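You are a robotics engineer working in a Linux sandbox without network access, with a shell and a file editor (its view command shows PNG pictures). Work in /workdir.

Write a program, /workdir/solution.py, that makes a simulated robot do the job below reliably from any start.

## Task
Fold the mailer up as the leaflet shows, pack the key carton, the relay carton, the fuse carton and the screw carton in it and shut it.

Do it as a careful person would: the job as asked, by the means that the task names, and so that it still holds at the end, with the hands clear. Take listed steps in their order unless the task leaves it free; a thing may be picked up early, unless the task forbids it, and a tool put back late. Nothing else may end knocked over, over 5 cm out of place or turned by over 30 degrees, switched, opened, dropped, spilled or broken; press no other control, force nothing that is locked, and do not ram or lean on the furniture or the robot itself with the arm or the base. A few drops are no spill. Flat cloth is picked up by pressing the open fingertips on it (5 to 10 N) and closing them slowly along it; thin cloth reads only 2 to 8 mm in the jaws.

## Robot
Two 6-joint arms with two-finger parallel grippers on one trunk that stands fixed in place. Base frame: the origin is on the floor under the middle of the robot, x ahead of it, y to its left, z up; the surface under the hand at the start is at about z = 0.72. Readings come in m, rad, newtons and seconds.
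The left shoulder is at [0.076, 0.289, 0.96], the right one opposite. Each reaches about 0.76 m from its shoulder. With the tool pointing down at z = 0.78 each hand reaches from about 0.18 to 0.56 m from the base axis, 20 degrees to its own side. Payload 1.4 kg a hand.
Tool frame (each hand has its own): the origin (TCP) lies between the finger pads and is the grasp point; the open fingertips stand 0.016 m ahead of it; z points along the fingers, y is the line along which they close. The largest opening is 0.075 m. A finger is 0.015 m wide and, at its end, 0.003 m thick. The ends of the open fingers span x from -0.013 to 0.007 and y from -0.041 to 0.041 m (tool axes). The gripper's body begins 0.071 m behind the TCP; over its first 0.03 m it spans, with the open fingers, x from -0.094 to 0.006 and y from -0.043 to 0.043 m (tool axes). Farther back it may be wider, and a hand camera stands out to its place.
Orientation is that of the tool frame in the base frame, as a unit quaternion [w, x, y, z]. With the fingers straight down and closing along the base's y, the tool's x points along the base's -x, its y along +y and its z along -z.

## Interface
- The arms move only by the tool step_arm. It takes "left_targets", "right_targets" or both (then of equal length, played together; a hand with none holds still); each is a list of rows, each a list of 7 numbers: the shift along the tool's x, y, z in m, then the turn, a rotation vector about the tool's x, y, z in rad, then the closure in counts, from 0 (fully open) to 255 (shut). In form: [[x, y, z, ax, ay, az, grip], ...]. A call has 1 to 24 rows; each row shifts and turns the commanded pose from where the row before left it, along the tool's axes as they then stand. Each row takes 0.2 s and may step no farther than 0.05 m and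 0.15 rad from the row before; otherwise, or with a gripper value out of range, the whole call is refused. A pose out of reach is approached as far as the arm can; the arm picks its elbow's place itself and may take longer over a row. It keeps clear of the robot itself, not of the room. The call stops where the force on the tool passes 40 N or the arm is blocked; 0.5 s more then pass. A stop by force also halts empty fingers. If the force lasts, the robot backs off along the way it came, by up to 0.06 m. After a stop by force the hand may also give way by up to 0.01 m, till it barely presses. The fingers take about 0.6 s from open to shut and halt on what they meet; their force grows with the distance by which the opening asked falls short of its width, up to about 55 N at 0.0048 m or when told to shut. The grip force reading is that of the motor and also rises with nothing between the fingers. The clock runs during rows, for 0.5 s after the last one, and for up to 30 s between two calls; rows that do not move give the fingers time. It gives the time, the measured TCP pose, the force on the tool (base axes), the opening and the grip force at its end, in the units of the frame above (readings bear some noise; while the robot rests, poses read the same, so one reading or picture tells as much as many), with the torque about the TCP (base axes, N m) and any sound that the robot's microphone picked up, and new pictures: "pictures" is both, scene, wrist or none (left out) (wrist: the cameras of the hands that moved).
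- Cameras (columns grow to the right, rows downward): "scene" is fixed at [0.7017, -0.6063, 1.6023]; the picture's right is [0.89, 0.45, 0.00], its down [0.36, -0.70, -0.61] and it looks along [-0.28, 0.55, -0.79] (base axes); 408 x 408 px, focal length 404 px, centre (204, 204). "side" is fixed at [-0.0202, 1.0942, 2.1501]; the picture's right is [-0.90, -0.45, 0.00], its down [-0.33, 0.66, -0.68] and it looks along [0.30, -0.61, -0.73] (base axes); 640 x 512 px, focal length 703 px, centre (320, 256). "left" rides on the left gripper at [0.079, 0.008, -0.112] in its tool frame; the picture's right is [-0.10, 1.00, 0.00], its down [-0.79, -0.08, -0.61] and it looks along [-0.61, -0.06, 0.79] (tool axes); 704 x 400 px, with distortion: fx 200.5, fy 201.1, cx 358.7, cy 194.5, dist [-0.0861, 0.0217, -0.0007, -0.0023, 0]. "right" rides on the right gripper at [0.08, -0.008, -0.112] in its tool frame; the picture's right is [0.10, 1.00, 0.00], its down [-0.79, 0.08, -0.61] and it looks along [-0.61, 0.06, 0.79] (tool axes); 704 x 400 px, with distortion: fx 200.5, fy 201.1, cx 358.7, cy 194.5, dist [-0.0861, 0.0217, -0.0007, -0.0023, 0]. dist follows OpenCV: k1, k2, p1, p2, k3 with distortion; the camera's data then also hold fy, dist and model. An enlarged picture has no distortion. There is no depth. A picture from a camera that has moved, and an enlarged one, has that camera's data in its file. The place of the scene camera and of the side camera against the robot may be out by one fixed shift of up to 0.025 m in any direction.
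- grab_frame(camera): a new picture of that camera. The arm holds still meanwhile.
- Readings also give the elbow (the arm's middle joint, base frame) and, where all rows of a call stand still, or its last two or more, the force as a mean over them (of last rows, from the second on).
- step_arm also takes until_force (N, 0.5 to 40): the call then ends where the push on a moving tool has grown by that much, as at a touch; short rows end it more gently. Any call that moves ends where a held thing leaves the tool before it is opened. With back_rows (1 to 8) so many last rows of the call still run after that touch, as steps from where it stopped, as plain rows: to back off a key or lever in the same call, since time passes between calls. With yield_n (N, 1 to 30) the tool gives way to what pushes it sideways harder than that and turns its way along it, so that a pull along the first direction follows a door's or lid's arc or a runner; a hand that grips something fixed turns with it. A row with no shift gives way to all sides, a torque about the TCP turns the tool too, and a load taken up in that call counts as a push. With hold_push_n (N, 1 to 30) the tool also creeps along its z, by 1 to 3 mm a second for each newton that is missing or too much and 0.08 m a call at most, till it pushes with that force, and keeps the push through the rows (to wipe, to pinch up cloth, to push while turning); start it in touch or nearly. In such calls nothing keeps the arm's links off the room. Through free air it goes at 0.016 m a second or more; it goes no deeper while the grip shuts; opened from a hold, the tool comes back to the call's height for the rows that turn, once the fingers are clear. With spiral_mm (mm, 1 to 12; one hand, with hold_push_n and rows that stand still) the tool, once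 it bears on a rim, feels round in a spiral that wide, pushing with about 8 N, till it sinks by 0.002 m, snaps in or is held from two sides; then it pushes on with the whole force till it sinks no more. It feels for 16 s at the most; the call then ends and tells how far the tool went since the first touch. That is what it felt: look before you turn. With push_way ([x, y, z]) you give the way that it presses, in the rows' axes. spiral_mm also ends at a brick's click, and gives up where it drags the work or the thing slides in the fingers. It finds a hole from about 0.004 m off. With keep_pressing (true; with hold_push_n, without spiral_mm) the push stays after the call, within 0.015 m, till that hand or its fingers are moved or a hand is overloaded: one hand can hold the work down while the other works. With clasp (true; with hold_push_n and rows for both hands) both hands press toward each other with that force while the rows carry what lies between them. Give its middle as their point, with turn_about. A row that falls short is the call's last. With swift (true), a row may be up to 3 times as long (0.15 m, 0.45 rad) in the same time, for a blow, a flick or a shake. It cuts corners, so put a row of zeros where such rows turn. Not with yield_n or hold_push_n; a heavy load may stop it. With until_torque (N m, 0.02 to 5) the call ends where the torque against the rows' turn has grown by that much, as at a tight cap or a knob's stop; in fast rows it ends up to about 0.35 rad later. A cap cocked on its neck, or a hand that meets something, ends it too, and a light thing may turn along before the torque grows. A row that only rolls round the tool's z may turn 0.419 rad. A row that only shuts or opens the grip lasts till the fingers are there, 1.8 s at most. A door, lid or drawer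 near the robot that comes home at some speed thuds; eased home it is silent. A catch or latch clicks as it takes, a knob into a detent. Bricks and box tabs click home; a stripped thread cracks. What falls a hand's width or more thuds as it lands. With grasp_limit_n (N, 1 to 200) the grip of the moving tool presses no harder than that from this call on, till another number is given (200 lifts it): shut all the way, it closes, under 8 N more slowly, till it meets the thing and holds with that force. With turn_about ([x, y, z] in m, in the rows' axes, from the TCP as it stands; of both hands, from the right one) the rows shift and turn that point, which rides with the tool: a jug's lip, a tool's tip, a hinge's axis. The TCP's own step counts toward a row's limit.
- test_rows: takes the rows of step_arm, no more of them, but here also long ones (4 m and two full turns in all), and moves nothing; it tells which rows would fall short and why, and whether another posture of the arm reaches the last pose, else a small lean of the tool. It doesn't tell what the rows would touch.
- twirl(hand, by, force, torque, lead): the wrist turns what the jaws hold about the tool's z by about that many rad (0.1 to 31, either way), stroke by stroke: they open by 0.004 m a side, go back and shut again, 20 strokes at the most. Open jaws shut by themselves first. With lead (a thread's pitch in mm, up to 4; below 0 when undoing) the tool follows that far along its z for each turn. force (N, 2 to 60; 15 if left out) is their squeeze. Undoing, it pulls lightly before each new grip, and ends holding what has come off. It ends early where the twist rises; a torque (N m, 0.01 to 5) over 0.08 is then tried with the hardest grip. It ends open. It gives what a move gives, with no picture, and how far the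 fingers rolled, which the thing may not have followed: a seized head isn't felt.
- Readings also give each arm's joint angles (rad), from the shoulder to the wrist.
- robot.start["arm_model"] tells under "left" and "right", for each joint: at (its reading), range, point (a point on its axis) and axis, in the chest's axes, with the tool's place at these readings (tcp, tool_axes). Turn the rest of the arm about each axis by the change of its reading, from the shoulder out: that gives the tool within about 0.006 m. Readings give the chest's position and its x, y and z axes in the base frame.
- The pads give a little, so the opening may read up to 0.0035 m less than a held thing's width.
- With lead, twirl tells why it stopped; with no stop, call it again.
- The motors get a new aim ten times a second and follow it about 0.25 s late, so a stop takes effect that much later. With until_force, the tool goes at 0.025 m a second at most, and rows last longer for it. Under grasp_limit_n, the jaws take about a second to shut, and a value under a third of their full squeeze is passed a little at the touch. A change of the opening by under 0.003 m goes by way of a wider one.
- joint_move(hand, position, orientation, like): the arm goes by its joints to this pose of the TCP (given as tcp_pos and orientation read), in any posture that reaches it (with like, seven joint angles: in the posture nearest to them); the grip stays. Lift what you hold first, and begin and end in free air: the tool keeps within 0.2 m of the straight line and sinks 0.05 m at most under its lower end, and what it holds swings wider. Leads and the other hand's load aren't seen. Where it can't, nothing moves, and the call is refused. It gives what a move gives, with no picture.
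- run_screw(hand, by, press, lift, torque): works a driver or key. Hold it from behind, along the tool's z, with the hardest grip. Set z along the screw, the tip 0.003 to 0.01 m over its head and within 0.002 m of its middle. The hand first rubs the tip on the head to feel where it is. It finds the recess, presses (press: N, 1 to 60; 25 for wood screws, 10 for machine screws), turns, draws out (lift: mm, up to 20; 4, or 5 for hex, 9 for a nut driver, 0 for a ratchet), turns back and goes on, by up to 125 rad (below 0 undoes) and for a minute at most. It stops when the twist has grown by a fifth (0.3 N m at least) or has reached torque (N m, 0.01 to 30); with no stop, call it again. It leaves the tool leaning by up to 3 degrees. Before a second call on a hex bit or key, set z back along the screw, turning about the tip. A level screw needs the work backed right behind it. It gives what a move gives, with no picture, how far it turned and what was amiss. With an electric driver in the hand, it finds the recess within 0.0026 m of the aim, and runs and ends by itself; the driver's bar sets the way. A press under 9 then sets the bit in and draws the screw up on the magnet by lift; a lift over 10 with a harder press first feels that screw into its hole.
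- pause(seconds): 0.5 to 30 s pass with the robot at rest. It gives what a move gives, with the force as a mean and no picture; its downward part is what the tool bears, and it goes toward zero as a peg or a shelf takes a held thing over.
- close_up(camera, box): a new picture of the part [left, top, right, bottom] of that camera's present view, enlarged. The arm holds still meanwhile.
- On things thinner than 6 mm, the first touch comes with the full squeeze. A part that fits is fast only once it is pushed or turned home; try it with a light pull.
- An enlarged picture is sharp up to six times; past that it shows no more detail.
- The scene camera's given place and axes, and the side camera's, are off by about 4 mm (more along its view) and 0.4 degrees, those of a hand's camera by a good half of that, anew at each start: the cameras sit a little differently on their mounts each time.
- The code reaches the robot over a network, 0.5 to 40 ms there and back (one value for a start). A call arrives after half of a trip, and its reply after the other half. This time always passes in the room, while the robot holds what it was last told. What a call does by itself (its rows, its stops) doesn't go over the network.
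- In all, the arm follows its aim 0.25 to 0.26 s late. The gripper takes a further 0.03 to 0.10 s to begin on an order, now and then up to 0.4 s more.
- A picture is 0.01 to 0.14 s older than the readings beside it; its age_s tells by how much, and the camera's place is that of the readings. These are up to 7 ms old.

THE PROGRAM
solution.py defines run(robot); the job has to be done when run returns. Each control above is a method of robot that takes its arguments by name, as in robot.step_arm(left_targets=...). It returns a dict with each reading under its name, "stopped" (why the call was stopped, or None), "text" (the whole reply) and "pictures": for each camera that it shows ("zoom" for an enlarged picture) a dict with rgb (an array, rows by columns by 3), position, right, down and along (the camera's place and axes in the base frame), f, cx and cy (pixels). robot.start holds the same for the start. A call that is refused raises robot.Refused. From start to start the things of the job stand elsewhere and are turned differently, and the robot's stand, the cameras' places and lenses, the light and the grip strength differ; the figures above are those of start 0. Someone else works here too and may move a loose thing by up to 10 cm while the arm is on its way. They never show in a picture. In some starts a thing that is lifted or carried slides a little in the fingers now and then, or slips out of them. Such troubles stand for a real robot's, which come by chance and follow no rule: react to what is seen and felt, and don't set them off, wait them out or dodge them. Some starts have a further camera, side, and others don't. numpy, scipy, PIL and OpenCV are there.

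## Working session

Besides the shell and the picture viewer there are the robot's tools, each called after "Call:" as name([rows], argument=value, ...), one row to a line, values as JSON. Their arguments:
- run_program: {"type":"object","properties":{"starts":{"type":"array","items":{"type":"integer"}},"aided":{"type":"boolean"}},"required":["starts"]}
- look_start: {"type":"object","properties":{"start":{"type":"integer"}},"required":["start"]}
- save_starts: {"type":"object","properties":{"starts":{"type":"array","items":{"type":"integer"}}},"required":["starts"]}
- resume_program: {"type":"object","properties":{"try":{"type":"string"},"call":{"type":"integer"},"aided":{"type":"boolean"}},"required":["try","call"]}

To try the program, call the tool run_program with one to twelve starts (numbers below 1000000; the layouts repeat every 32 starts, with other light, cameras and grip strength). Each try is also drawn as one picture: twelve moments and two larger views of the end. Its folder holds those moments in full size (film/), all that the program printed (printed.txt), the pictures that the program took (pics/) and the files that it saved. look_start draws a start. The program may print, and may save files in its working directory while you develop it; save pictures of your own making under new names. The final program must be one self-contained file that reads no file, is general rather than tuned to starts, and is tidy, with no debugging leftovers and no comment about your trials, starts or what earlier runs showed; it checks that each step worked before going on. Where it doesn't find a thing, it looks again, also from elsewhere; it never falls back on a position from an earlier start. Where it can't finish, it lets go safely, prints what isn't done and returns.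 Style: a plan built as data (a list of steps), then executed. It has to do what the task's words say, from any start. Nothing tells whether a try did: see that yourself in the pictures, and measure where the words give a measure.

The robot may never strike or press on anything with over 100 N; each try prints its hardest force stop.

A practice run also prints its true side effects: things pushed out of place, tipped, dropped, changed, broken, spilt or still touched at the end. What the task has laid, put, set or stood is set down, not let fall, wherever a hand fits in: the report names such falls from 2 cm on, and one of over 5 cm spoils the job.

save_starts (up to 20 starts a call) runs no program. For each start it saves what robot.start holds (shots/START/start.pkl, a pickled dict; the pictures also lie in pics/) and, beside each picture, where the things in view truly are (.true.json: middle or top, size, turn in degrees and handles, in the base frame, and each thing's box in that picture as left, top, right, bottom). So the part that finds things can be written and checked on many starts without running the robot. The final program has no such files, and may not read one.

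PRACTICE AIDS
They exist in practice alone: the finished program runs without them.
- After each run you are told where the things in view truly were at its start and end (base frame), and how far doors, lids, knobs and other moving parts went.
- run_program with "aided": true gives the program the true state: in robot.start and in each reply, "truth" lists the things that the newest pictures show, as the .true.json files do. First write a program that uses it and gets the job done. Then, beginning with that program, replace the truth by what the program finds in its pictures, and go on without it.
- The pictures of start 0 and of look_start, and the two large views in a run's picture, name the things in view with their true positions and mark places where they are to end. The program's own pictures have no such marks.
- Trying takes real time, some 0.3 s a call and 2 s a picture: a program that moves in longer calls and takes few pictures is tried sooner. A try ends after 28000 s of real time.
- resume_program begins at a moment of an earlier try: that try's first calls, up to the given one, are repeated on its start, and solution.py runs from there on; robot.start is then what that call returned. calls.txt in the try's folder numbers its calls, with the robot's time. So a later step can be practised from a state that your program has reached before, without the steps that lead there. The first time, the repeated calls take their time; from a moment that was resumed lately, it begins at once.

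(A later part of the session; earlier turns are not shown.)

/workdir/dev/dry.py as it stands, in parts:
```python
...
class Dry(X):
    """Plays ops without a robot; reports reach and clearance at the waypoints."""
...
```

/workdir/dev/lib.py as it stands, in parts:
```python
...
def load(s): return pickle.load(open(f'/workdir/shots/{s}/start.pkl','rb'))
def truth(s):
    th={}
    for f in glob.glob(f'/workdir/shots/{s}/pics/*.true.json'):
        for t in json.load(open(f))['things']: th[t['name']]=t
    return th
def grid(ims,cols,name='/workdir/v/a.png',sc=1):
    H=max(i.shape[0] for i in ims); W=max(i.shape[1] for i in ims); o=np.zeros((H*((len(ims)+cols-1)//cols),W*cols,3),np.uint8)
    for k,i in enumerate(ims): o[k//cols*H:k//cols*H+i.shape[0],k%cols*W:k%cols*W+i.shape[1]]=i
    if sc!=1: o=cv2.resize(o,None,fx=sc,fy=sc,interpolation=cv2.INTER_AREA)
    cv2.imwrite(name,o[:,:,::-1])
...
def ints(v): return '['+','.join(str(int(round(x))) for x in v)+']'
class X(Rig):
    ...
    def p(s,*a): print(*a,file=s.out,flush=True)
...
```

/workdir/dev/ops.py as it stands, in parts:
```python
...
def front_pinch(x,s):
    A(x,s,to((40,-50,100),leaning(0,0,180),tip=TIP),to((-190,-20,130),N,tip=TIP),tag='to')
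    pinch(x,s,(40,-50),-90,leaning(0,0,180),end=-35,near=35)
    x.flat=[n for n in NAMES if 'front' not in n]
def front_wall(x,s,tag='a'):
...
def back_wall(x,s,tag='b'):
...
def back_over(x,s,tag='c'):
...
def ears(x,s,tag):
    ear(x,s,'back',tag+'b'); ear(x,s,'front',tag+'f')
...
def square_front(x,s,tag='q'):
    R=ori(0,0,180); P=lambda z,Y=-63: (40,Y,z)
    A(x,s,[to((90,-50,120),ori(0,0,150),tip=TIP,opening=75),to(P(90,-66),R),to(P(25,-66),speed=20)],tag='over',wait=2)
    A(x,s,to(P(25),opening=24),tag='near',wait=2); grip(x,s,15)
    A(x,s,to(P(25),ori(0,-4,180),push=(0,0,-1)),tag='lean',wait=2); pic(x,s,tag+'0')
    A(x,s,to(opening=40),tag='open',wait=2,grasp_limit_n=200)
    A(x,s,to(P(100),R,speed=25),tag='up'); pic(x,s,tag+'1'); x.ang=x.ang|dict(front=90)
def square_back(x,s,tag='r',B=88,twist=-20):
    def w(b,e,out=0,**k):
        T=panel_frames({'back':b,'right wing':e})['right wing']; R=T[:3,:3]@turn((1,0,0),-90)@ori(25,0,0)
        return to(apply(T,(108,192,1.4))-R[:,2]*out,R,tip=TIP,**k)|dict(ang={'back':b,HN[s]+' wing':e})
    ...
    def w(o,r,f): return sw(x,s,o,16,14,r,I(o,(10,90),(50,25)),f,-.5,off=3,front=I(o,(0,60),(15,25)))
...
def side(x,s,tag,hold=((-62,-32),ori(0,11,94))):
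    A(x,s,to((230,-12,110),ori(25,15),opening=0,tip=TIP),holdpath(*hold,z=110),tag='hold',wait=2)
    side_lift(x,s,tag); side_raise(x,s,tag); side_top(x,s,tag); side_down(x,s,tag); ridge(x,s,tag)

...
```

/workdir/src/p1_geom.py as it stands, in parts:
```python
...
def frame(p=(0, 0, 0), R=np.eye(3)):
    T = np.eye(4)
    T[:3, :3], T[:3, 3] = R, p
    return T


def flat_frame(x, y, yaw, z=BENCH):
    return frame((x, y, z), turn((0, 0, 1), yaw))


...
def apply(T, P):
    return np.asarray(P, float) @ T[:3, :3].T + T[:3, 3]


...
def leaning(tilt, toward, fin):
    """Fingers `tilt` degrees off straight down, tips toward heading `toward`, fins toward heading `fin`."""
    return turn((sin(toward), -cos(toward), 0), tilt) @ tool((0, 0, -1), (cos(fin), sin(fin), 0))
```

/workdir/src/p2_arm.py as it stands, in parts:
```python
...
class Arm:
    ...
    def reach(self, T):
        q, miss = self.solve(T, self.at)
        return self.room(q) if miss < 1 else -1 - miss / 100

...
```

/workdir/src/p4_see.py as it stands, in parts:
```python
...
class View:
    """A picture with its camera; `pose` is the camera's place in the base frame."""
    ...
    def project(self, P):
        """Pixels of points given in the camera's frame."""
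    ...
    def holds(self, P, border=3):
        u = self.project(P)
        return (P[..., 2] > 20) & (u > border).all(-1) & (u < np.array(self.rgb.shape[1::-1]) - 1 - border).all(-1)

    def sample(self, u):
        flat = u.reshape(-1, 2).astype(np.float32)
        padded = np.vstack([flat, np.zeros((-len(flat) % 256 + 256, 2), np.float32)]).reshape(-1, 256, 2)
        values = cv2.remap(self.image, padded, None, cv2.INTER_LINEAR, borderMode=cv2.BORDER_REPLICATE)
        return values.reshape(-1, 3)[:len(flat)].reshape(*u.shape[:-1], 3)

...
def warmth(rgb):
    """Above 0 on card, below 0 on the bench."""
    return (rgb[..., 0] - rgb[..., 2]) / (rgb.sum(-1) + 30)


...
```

View /workdir/v/a.png

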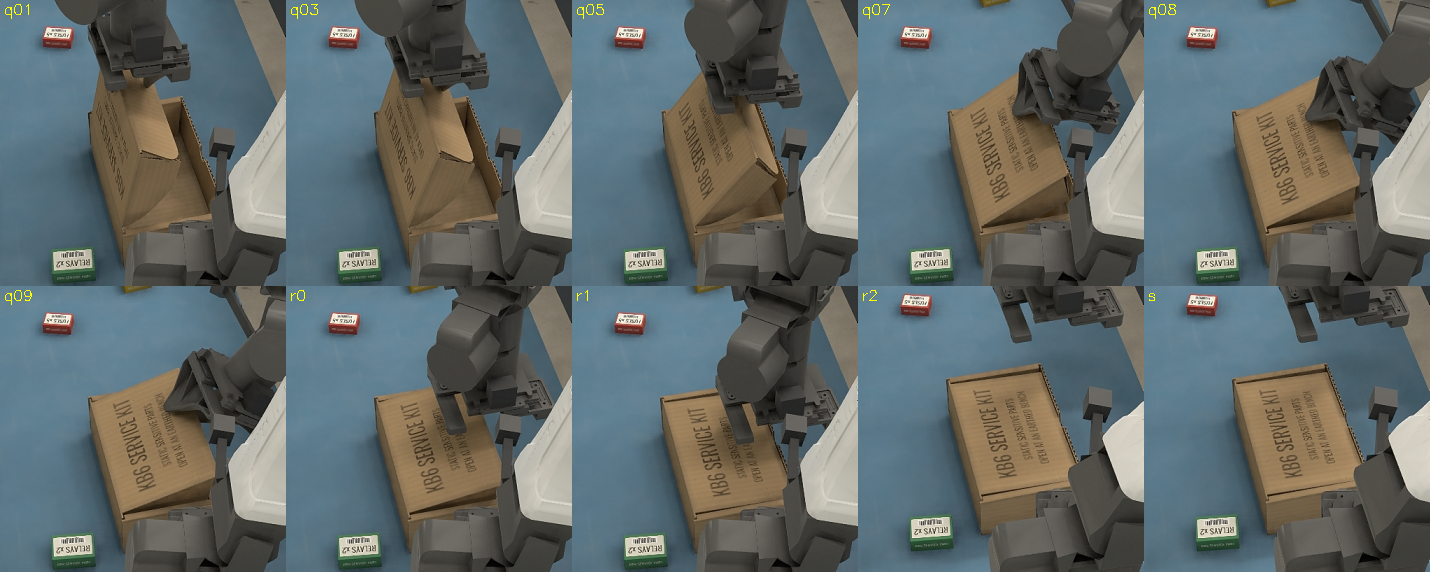

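```bash
cd /workdir; cp dev/ops.py dev/ops_073.py; cat dev/layouts.py; python3 - <<'E'
import sys; sys.path.insert(0,'dev')
from lib import *
th=truth(28)
for n,t in th.items():
    if not n.startswith('mailer '): print(n,t)
names=set()
for s in range(32): names|=set(truth(s))
print([n for n in names if not n.startswith('mailer')])
E
python3 dev/layouts.py; ls -la v | tail -5
```

```text
import pickle,cv2,numpy as np,sys
sys.path.insert(0,'/workdir/dev')
from geo import truth
def proj(c,P):
    d=P-c['position']; z=d@c['along']; x=d@c['right']/z; y=d@c['down']/z
    if 'dist' in c:
        k1,k2,p1,p2,_=c['dist']; r=x*x+y*y; s=1+k1*r+k2*r*r
        x,y=x*s+2*p1*x*y+p2*(r+2*x*x),y*s+p1*(r+2*y*y)+2*p2*x*y
    u=np.stack([x*c['f']+c['cx'],y*c.get('fy',c['f'])+c['cy']],-1); u[z<0]=-100
    return u
S=280
Y,X=np.meshgrid(np.arange(0.7,-0.7,-1/S),np.arange(0.9,0.0,-1/S))
P=np.stack([X,Y,X*0+.722],-1)
ims=[]
for s in range(32):
    pics=pickle.load(open(f'shots/{s}/start.pkl','rb'))['pictures']
    out=np.zeros(X.shape+(3,),np.uint8); best=np.zeros(X.shape)-9
    for n in ('side','scene','left','right'):
        c=pics[n]; u=(proj(c,P)-.5).astype(np.float32); im=cv2.remap(c['rgb'],u[...,0],u[...,1],cv2.INTER_LINEAR)
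        H,W=c['rgb'].shape[:2]; m=(u>0).all(-1)&(u[...,0]<W-1)&(u[...,1]<H-1)
        hsv=cv2.cvtColor(im,cv2.COLOR_RGB2HSV)
        sc=(hsv[...,1]>70)*(hsv[...,2]>50)*2.+{'side':0.3,'scene':.2,'left':.1,'right':.1}[n]; m&=sc>best; out[m]=im[m]; best[m]=sc[m]
    for x in (.2,.3,.4,.5,.6): cv2.line(out,(int(.68*S),int((.9-x)*S)),(int(.72*S),int((.9-x)*S)),(255,255,0),1)
    for y in (.3,-.3): cv2.circle(out,(int((.7-y)*S),int(.84*S)),int(.5*S),(255,0,255),1)
    cv2.putText(out,str(s),(3,20),0,.7,(255,255,0),2); ims.append(out)
for k,n in ((0,'a'),(16,'b')): cv2.imwrite(f'v/{n}.png',np.vstack([np.hstack(ims[k+i*4:k+i*4+4]) for i in range(4)])[:,:,::-1])
mailer {'name': 'mailer', 'centre': [0.373, -0.12, 0.721], 'size': [0.206, 0.123, 0.003], 'yaw': -91.0, 'tilt': 0, 'foot_top_z': [0.72, 0.723], 'box': [243, 120, 363, 190]}
key carton {'name': 'key carton', 'centre': [0.305, 0.154, 0.728], 'size': [0.138, 0.024, 0.016], 'yaw': -101.0, 'tilt': 0, 'foot_top_z': [0.72, 0.736], 'box': [407, 90, 496, 111]}
relay carton {'name': 'relay carton', 'centre': [0.5, 0.094, 0.73], 'size': [0.05, 0.036, 0.021], 'yaw': -6.0, 'tilt': 0, 'foot_top_z': [0.72, 0.741], 'box': [407, 184, 414, 207]}
fuse carton {'name': 'fuse carton', 'centre': [0.466, -0.332, 0.728], 'size': [0.042, 0.03, 0.016], 'yaw': -17.0, 'tilt': 0, 'foot_top_z': [0.72, 0.736], 'box': [228, 200, 247, 217]}
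screw carton {'name': 'screw carton', 'centre': [0.334, -0.416, 0.728], 'size': [0.046, 0.034, 0.016], 'yaw': -169.0, 'tilt': 0, 'foot_top_z': [0.72, 0.736], 'box': [153, 157, 186, 183]}
['key carton', 'scrap tray', 'screw carton', 'display circuit board', 'relay carton', 'hold-down bar', 'fuse carton']
drwxr-xr-x 2 agent agent    4096 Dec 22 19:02 .
drwxr-xr-x 9 agent agent    4096 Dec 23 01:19 ..
-rw-r--r-- 1 agent agent 2261749 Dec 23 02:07 a.png
-rw-r--r-- 1 agent agent 2222035 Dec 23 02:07 b.png
-rw-r--r-- 1 agent agent 3300512 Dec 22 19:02 layouts.png
```

View /workdir/v/a.png

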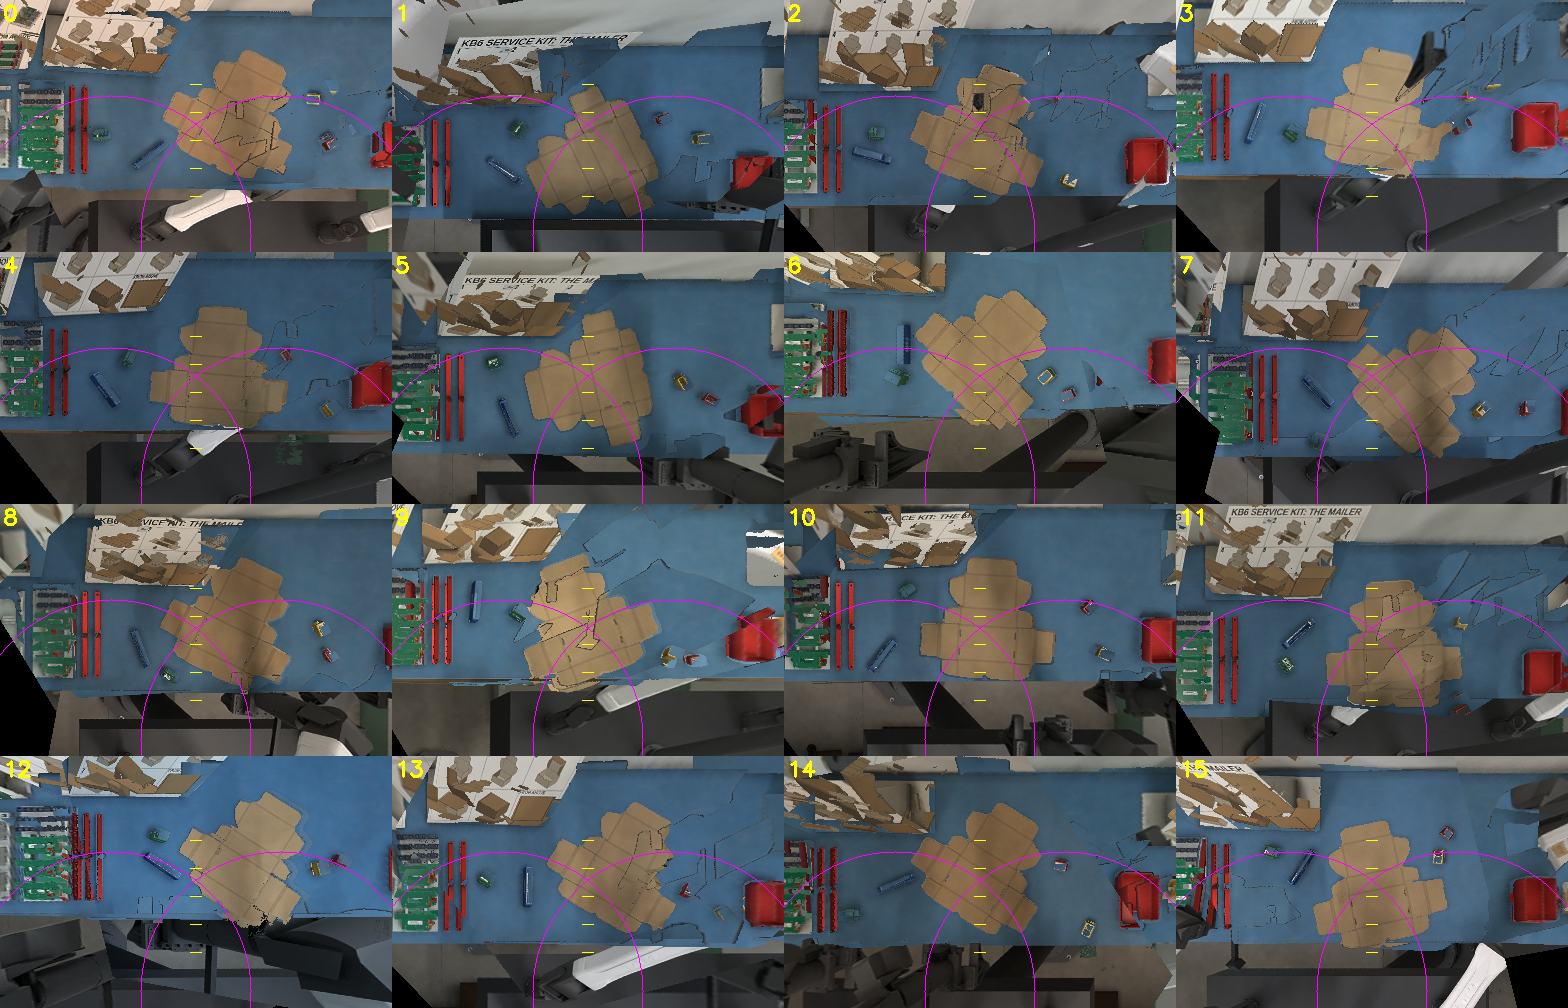

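View /workdir/v/b.png

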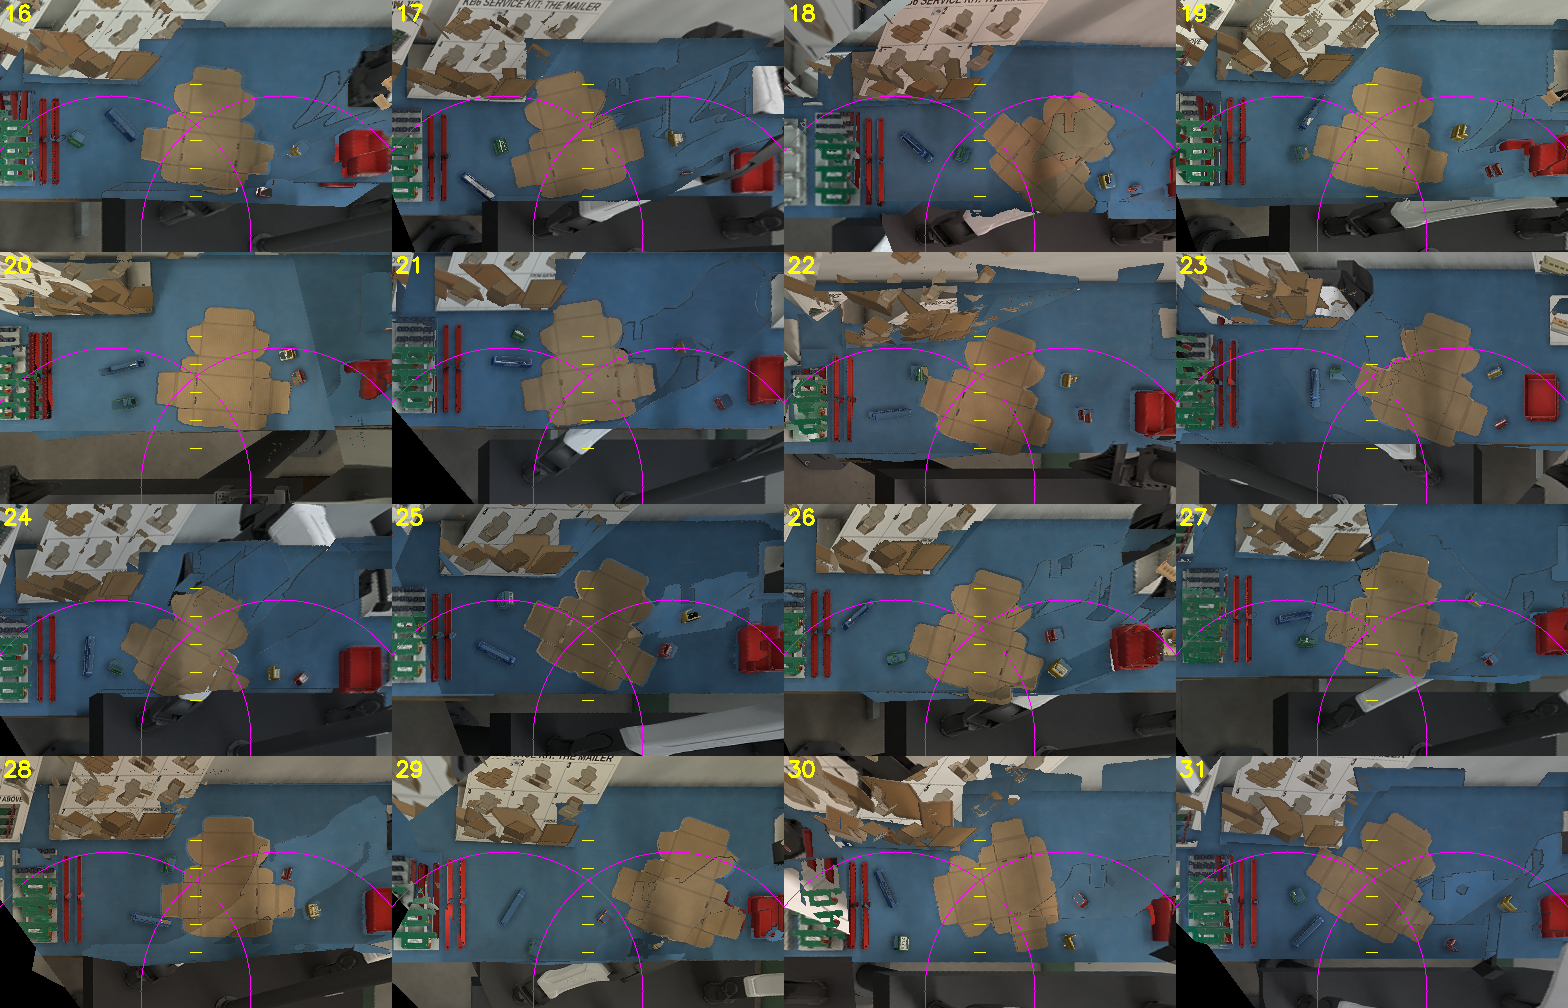

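```bash
cd /workdir; python3 - <<'E'
import sys; sys.path.insert(0,'dev')
from lib import *
ims=[]
for s in (0,5,12,18,25,30):
    st=load(s); th=truth(s)
    for n in ('key','relay','fuse','screw'):
      for h in ('left' if n in('key','relay') else 'right','scene'):
        v=View(st['pictures'][h]); u=v.project(apply(inv(v.pose),np.array(th[n+' carton']['centre'])*1e3)).astype(int)
        im=cv2.copyMakeBorder(v.rgb,200,200,200,200,0); u=np.clip(u,-100,np.array(v.rgb.shape[1::-1])+100)+200
        r=48 if h!='scene' else 32
        ims.append(cv2.resize(im[u[1]-r:u[1]+r,u[0]-r:u[0]+r],(168,168),interpolation=cv2.INTER_CUBIC))
grid(ims,8)
E
```

```text
(no output)
```

View /workdir/v/a.png

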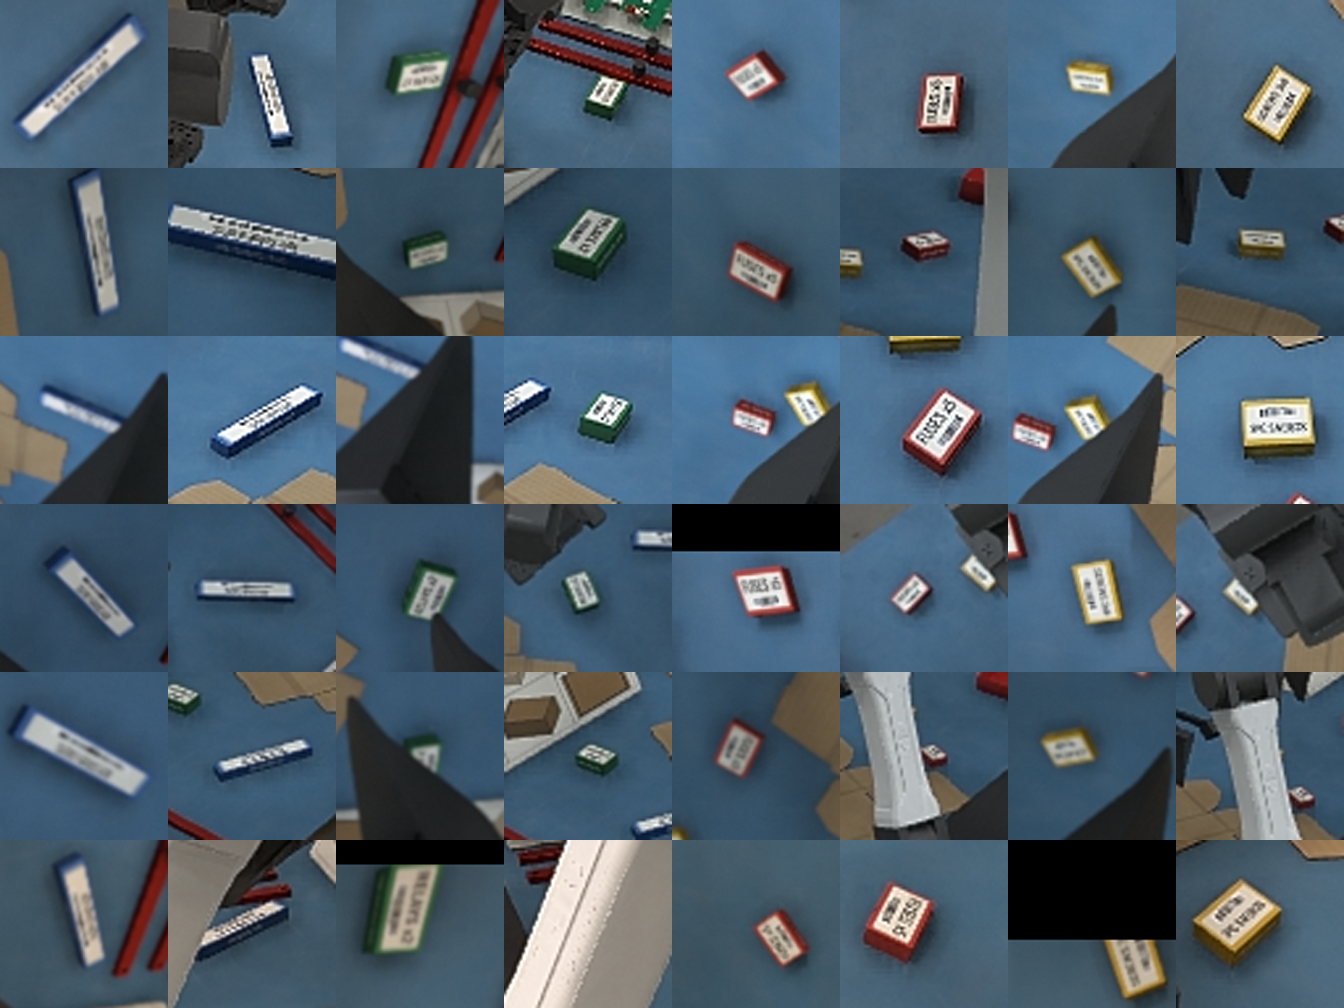

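```bash
cd /workdir; cat > dev/t14.py <<'E'
from lib import *
arms={h:Arm(load(0),h) for h in HANDS}
for s in range(32):
    th=truth(s); o=f'{s}: '
    for n in ('key','relay','fuse','screw'):
        t=th[n+' carton']; p=np.array(t['centre'])*1e3; best=[]
        for h,a in arms.items():
            d=p[:2]-(60,-300*a.side); head=np.degrees(np.arctan2(d[1],d[0]))
            for tilt in (0,10,20,30,40):
                r=max(min(a.reach(frame((p[0],p[1],z),leaning(tilt,head,t['yaw']+k))) for z in(735,800)) for k in(0,180))
                if r>.15: best.append((tilt,-r,h[0])); break
        b=min(best) if best else (99,0,'-')
        o+=f"{n[0]}({p[0]:.0f},{p[1]:.0f}){b[2]}{b[0] or ''} "
    o+=f" tray{ints(np.array(th['scrap tray']['centre'][:2])*1e3) if 'scrap tray' in th else ''} bar{ints(np.array(th['hold-down bar']['centre'])*1e3) if 'hold-down bar' in th else ''}"
    print(o)
print(th['scrap tray'],th['hold-down bar'])
E
python3 dev/t14.py
```

```text
0: k(341,182)l r(410,356)l f(385,-458)r s(531,-413)r  tray bar
1: k(300,309)l r(448,264)l f(485,-236)r s(416,-372)r  tray bar
2: k(356,396)l r(433,379)l f(554,-282)r s(263,-300)r  tray bar
3: k(454,414)l r(420,281)l f(438,-319)r s(549,-362)r  tray[430,-565] bar
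4: k(417,318)l r(530,238)l f(547,-324)r10 s(354,-480)r  tray bar
5: k(309,294)l r(504,346)l f(380,-411)r s(438,-315)r  tray bar
6: k(561,252)l10 r(445,270)l f(384,-325)r s(448,-250)r  tray bar[530,463,735]
7: k(401,208)l r(229,207)l f(340,-528)r s(334,-367)r  tray bar
8: k(381,209)l r(285,107)l f(358,-458)r s(452,-430)r  tray bar
9: k(542,422)l10 r(501,269)l f(354,-376)r s(357,-265)r  tray bar[480,558,735]
10: k(373,353)l r(602,263)l20 f(545,-371)r10 s(380,-424)r  tray bar
11: k(425,284)l r(312,328)l f(194,-284)r s(458,-278)r  tray bar
12: k(496,143)l r(604,156)l10 f(513,-479)r s(486,-406)r  tray bar[530,408,735]
13: k(421,237)l r(447,384)l f(406,-322)r s(342,-473)r  tray bar
14: k(450,291)l r(344,449)l f(516,-300)r s(293,-396)r  tray bar
15: k(498,245)l r(553,352)l f(618,-274)r20 s(532,-245)r  tray[380,-565] bar
16: k(437,283)l r(386,440)l f(222,-281)r s(350,-352)r  tray bar
17: k(226,393)l r(368,312)l f(271,-353)r s(394,-310)r  tray bar
18: k(381,232)l r(352,69)l f(233,-535)r s(265,-446)r  tray bar
19: k(485,213)l r(337,259)l f(282,-428)r s(415,-309)r  tray bar
20: k(508,243)l r(382,231)l f(470,-378)r s(551,-341)r  tray[430,-565] bar
21: k(500,276)l r(599,249)l10 f(357,-466)r s(562,-324)r10  tray[430,-615] bar
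22: k(324,315)l r(470,214)l f(320,-379)r s(441,-327)r  tray bar
23: k(434,208)l r(483,127)l f(299,-467)r s(480,-444)r  tray bar[430,508,735]
24: k(337,386)l r(296,287)l f(255,-370)r s(275,-276)r  tray bar
25: k(372,345)l r(558,313)l10 f(379,-254)r s(494,-337)r  tray bar
26: k(499,452)l r(342,319)l f(426,-242)r s(311,-264)r  tray bar
27: k(485,297)l r(398,259)l f(338,-397)r s(555,-352)r  tray bar[480,463,735]
28: k(305,154)l r(500,94)l10 f(466,-332)r s(334,-416)r  tray bar
29: k(363,286)l r(222,209)l f(329,-36)r s(231,-270)r  tray bar
30: k(440,340)l r(248,287)l f(397,-369)r s(254,-314)r  tray bar
31: k(276,223)l r(402,260)l f(230,-289)r s(379,-490)r  tray barTraceback (most recent call last):
  File "/workdir/dev/t14.py", line 16, in <module>
    print(th['scrap tray'],th['hold-down bar'])
          ~~^^^^^^^^^^^^^^
KeyError: 'scrap tray'
```

```bash
cd /workdir; cat > dev/t15.py <<'E'
from lib import *
S=4
g=np.moveaxis(np.mgrid[880:100:-S,600:-700:-S],0,-1); P=np.dstack([g,np.full(g.shape[:2],720.)]); ims=[]
for s in range(32):
    st=load(s); free=np.zeros(g.shape[:2],bool)
    for n,p in st['pictures'].items():
        v=View(p); Q=apply(inv(v.pose),P); free|=v.holds(Q)&(warmth(v.sample(v.project(Q)))<-.08)
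    im=np.dstack([free*160]*3).astype(np.uint8); m=truth(s)['mailer']
    for M,c in((flat_frame(*np.array(m['centre'][:2])*1e3,m['yaw']),(255,200,0)),(flat_frame(370,-70,-90),(255,0,0))):
        for pn in PANELS.values():
            q=apply(M,np.c_[pn[3],np.zeros(len(pn[3]))]); cv2.polylines(im,[np.c_[(600-q[:,1])/S,(880-q[:,0])/S].astype(np.int32)],True,c)
    cv2.putText(im,str(s),(3,20),0,.7,(0,255,0),2); ims.append(im)
grid(ims,5)
E
python3 dev/t15.py
```

```text
(no output)
```

View /workdir/v/a.png

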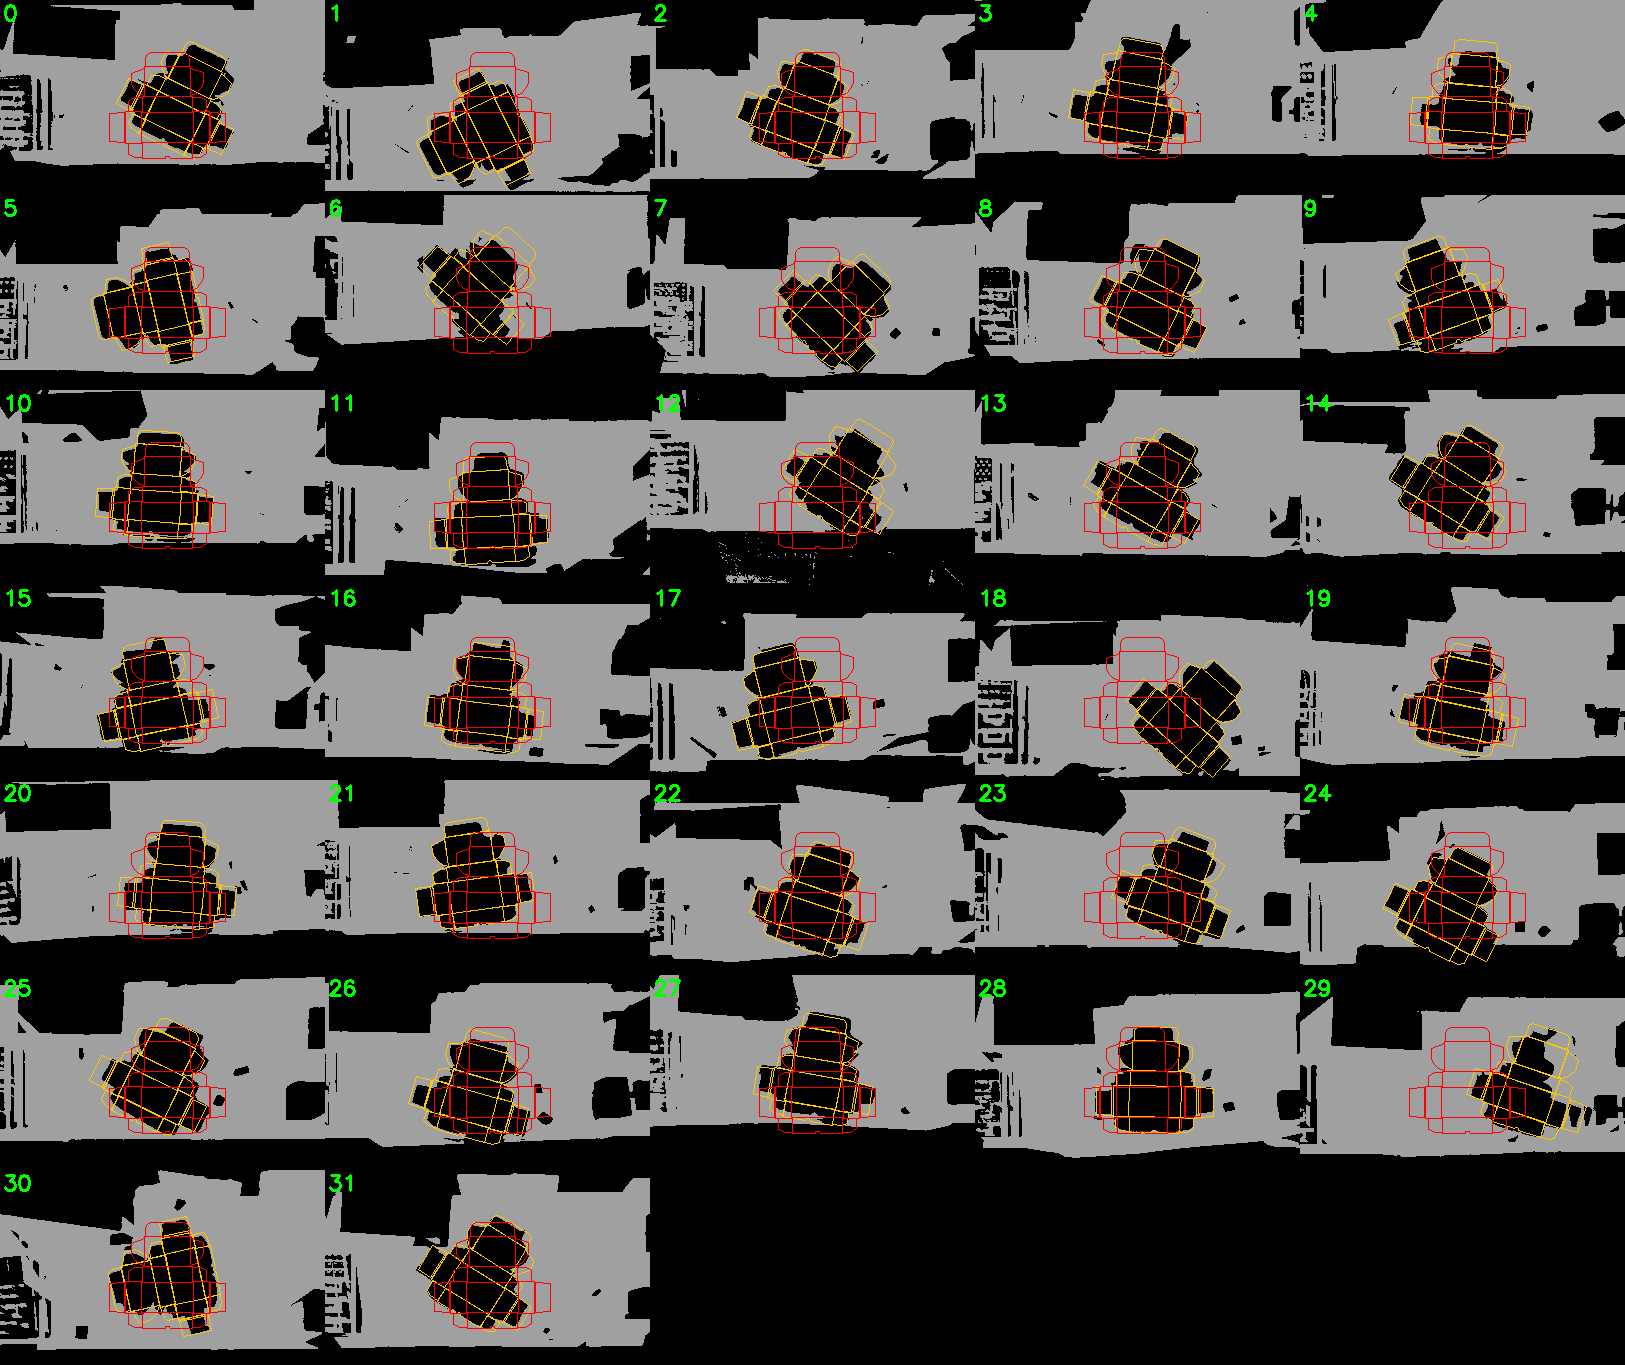

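View /workdir/start0/pics/000_right.png

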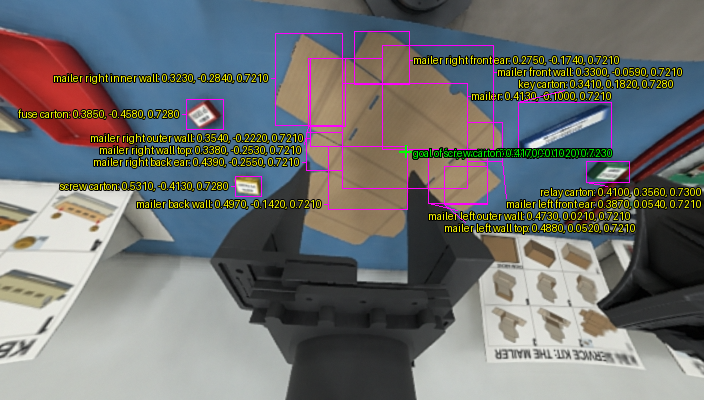

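```bash
cd /workdir; cat > dev/t14.py <<'E'
from dry import *
import multiprocessing as mp
Dry.tip=lambda s,h,T=None: s.st[h]['p'].copy()
Dry.call=lambda s,*a,**k: dict(text='',stopped=None)
OPS=dict(F=lambda x:(front_pinch(x,1),front_wall(x,1)),Fl=lambda x:(front_pinch(x,-1),front_wall(x,-1)),B=lambda x:(back_wall(x,1),back_over(x,1)),eR=lambda x:ears(x,1,''),eL=lambda x:ears(x,-1,''),sq=lambda x:(square_front(x,-1),square_back(x,1)),sR=lambda x:side(x,1,''),sL=lambda x:side(x,-1,''))
def f(m):
    o=f'{m}: '
    for n,op in OPS.items():
        d=Dry(*m,full=False); op(d); w=[w for w in sorted(d.worst) if w[1] not in('away','to')][0]; o+=f'{n}={w[0]:.2f}'+(f'({w[1]}{w[2]}{w[3]}{w[4][:1]}) ' if w[0]<.1 else ' ')
    return o
Ms=[(x,y,a) for x in(350,375,400) for y in(-160,-110,-60,0) for a in(-105,-90)]+[(455,-110,-90),(455,-60,-90),(455,0,-90)]
for o in mp.Pool(2).map(f,Ms): print(o)
E
time python3 dev/t14.py
```

```text
(350, -160, -105): F=0.04(lowr0p) Fl=-1.51(openl0) B=0.05(dwellr0p) eR=-0.11(prer2p) eL=-1.19(prel3) sq=0.25 sR=-0.25(offr2p) sL=-0.07(holdr4p) 
(350, -160, -90): F=0.20 Fl=-1.42(openl0) B=0.08(holdl4p) eR=-0.15(backr5) eL=0.01(inl11) sq=0.12 sR=-0.08(downr0p) sL=-0.02(downl0p) 
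(350, -110, -105): F=0.04(lowr0p) Fl=-1.23(openl0) B=0.03(dwellr0p) eR=-0.11(prer2p) eL=-1.01(prel3) sq=0.27 sR=-0.25(edger1p) sL=-0.07(holdr4p) 
(350, -110, -90): F=0.20 Fl=-1.13(openl0) B=0.08(holdl4p) eR=0.12 eL=0.08(inl11) sq=0.26 sR=-0.07(downr0p) sL=-0.03(downl0p) 
(350, -60, -105): F=0.04(lowr0p) Fl=-0.10(upl0) B=0.01(dwellr0p) eR=-0.11(prer2p) eL=0.20 sq=0.10 sR=-0.26(underr0p) sL=-0.06(holdr4p) 
(350, -60, -90): F=0.21 Fl=0.05(upl0) B=0.09(holdl4p) eR=0.15 eL=0.15 sq=0.34 sR=-0.06(downr0p) sL=-0.04(downl0p) 
(350, 0, -105): F=0.04(lowr0p) Fl=0.03(holdr4p) B=0.02(dwellr0p) eR=-0.11(prer2p) eL=0.31 sq=-0.11(gripr0) sR=-0.26(edger1p) sL=-0.06(holdr4p) 
(350, 0, -90): F=0.21 Fl=0.21 B=0.10 eR=0.15 eL=0.15 sq=0.17 sR=-0.05(downr0p) sL=-0.05(downl0p) 
(375, -160, -105): F=0.16 Fl=-1.60(openl0) B=0.17 eR=0.02(prer2p) eL=-1.34(prel3) sq=0.16 sR=-0.13(offr2p) sL=0.05(holdr4p) 
(375, -160, -90): F=0.33 Fl=-1.51(openl0) B=0.14 eR=-0.09(backr5) eL=0.05(inl11) sq=-1.02(upl0) sR=0.04(downr0p) sL=0.09(holdr4p) 
(375, -110, -105): F=0.16 Fl=-1.32(rolll0) B=0.15 eR=0.02(prer2p) eL=-1.26(prel3) sq=0.26 sR=-0.12(edger1p) sL=0.05(holdr4p) 
(375, -110, -90): F=0.30 Fl=-1.24(upl0) B=0.20 eR=0.16 eL=0.11 sq=0.21 sR=0.05(downr0p) sL=0.09(downl0p) 
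(375, -60, -105): F=0.17 Fl=-1.02(openl0) B=0.13 eR=0.02(prer2p) eL=-1.13(prel3) sq=0.10 sR=-0.13(edger1p) sL=0.05(holdr4p) 
(375, -60, -90): F=0.24 Fl=-0.12(upl0) B=0.21 eR=0.28 eL=0.18 sq=0.28 sR=0.06(downr0p) sL=0.08(downl0p) 
(375, 0, -105): F=0.17 Fl=0.02(upl0) B=0.16 eR=0.02(prer2p) eL=-1.03(prel3) sq=-0.10(gripr0) sR=-0.13(edger1p) sL=0.05(holdr4p) 
(375, 0, -90): F=0.12 Fl=0.12 B=0.22 eR=0.28 eL=0.28 sq=0.19 sR=0.07(downr0p) sL=0.07(downl0p) 
(400, -160, -105): F=0.29 Fl=-1.68(openl0) B=0.29 eR=0.14 eL=-1.47(prel3) sq=-1.02(leanl0) sR=0.00(offr2p) sL=0.17 
(400, -160, -90): F=0.26 Fl=-1.59(openl0) B=-1.06(downr0) eR=-0.04(backr5) eL=0.08(inl11) sq=-1.17(upl0) sR=0.16 sL=0.21 
(400, -110, -105): F=0.29 Fl=-1.43(openl0) B=0.27 eR=0.14 eL=-1.43(prel3) sq=0.25 sR=0.00(edger1p) sL=0.17 
(400, -110, -90): F=0.21 Fl=-1.35(openl0) B=0.23 eR=0.18 eL=0.14 sq=0.14 sR=0.17 sL=0.21 
(400, -60, -105): F=0.26 Fl=-1.18(openl0) B=0.27 eR=0.14 eL=-1.35(prel3) sq=0.10 sR=-0.00(edger1p) sL=0.17 
(400, -60, -90): F=0.14 Fl=-1.11(openl0) B=0.33 eR=0.40 eL=0.21 sq=0.22 sR=0.18 sL=0.20 
(400, 0, -105): F=0.16 Fl=-0.11(upl0) B=0.29 eR=0.06(inr11) eL=-1.28(prel3) sq=-0.08(gripr0) sR=-0.01(edger1p) sL=0.17 
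(400, 0, -90): F=0.00(upr0) Fl=0.01(upl0) B=-0.18(openr0) eR=0.31 eL=0.31 sq=0.20 sR=0.19 sL=0.19 
(455, -110, -90): F=-0.02(upr0) Fl=-1.58(openl0) B=-1.36(downr0) eR=-1.24(prer3) eL=-1.23(prel3) sq=-1.05(upl0) sR=0.38 sL=0.47 
(455, -60, -90): F=-0.15(upr0) Fl=-1.41(openl0) B=-1.25(downr0) eR=-1.15(prer3) eL=-1.14(prel3) sq=-0.18(twistr0) sR=0.44 sL=0.46 
(455, 0, -90): F=-1.20(openr0) Fl=-1.18(openl0) B=-1.39(openr0) eR=-1.10(prer3) eL=-1.10(prel3) sq=-1.01(twistr0) sR=0.45 sL=0.45 
real	0m36.402s
user	1m2.962s
sys	0m0.423s
```

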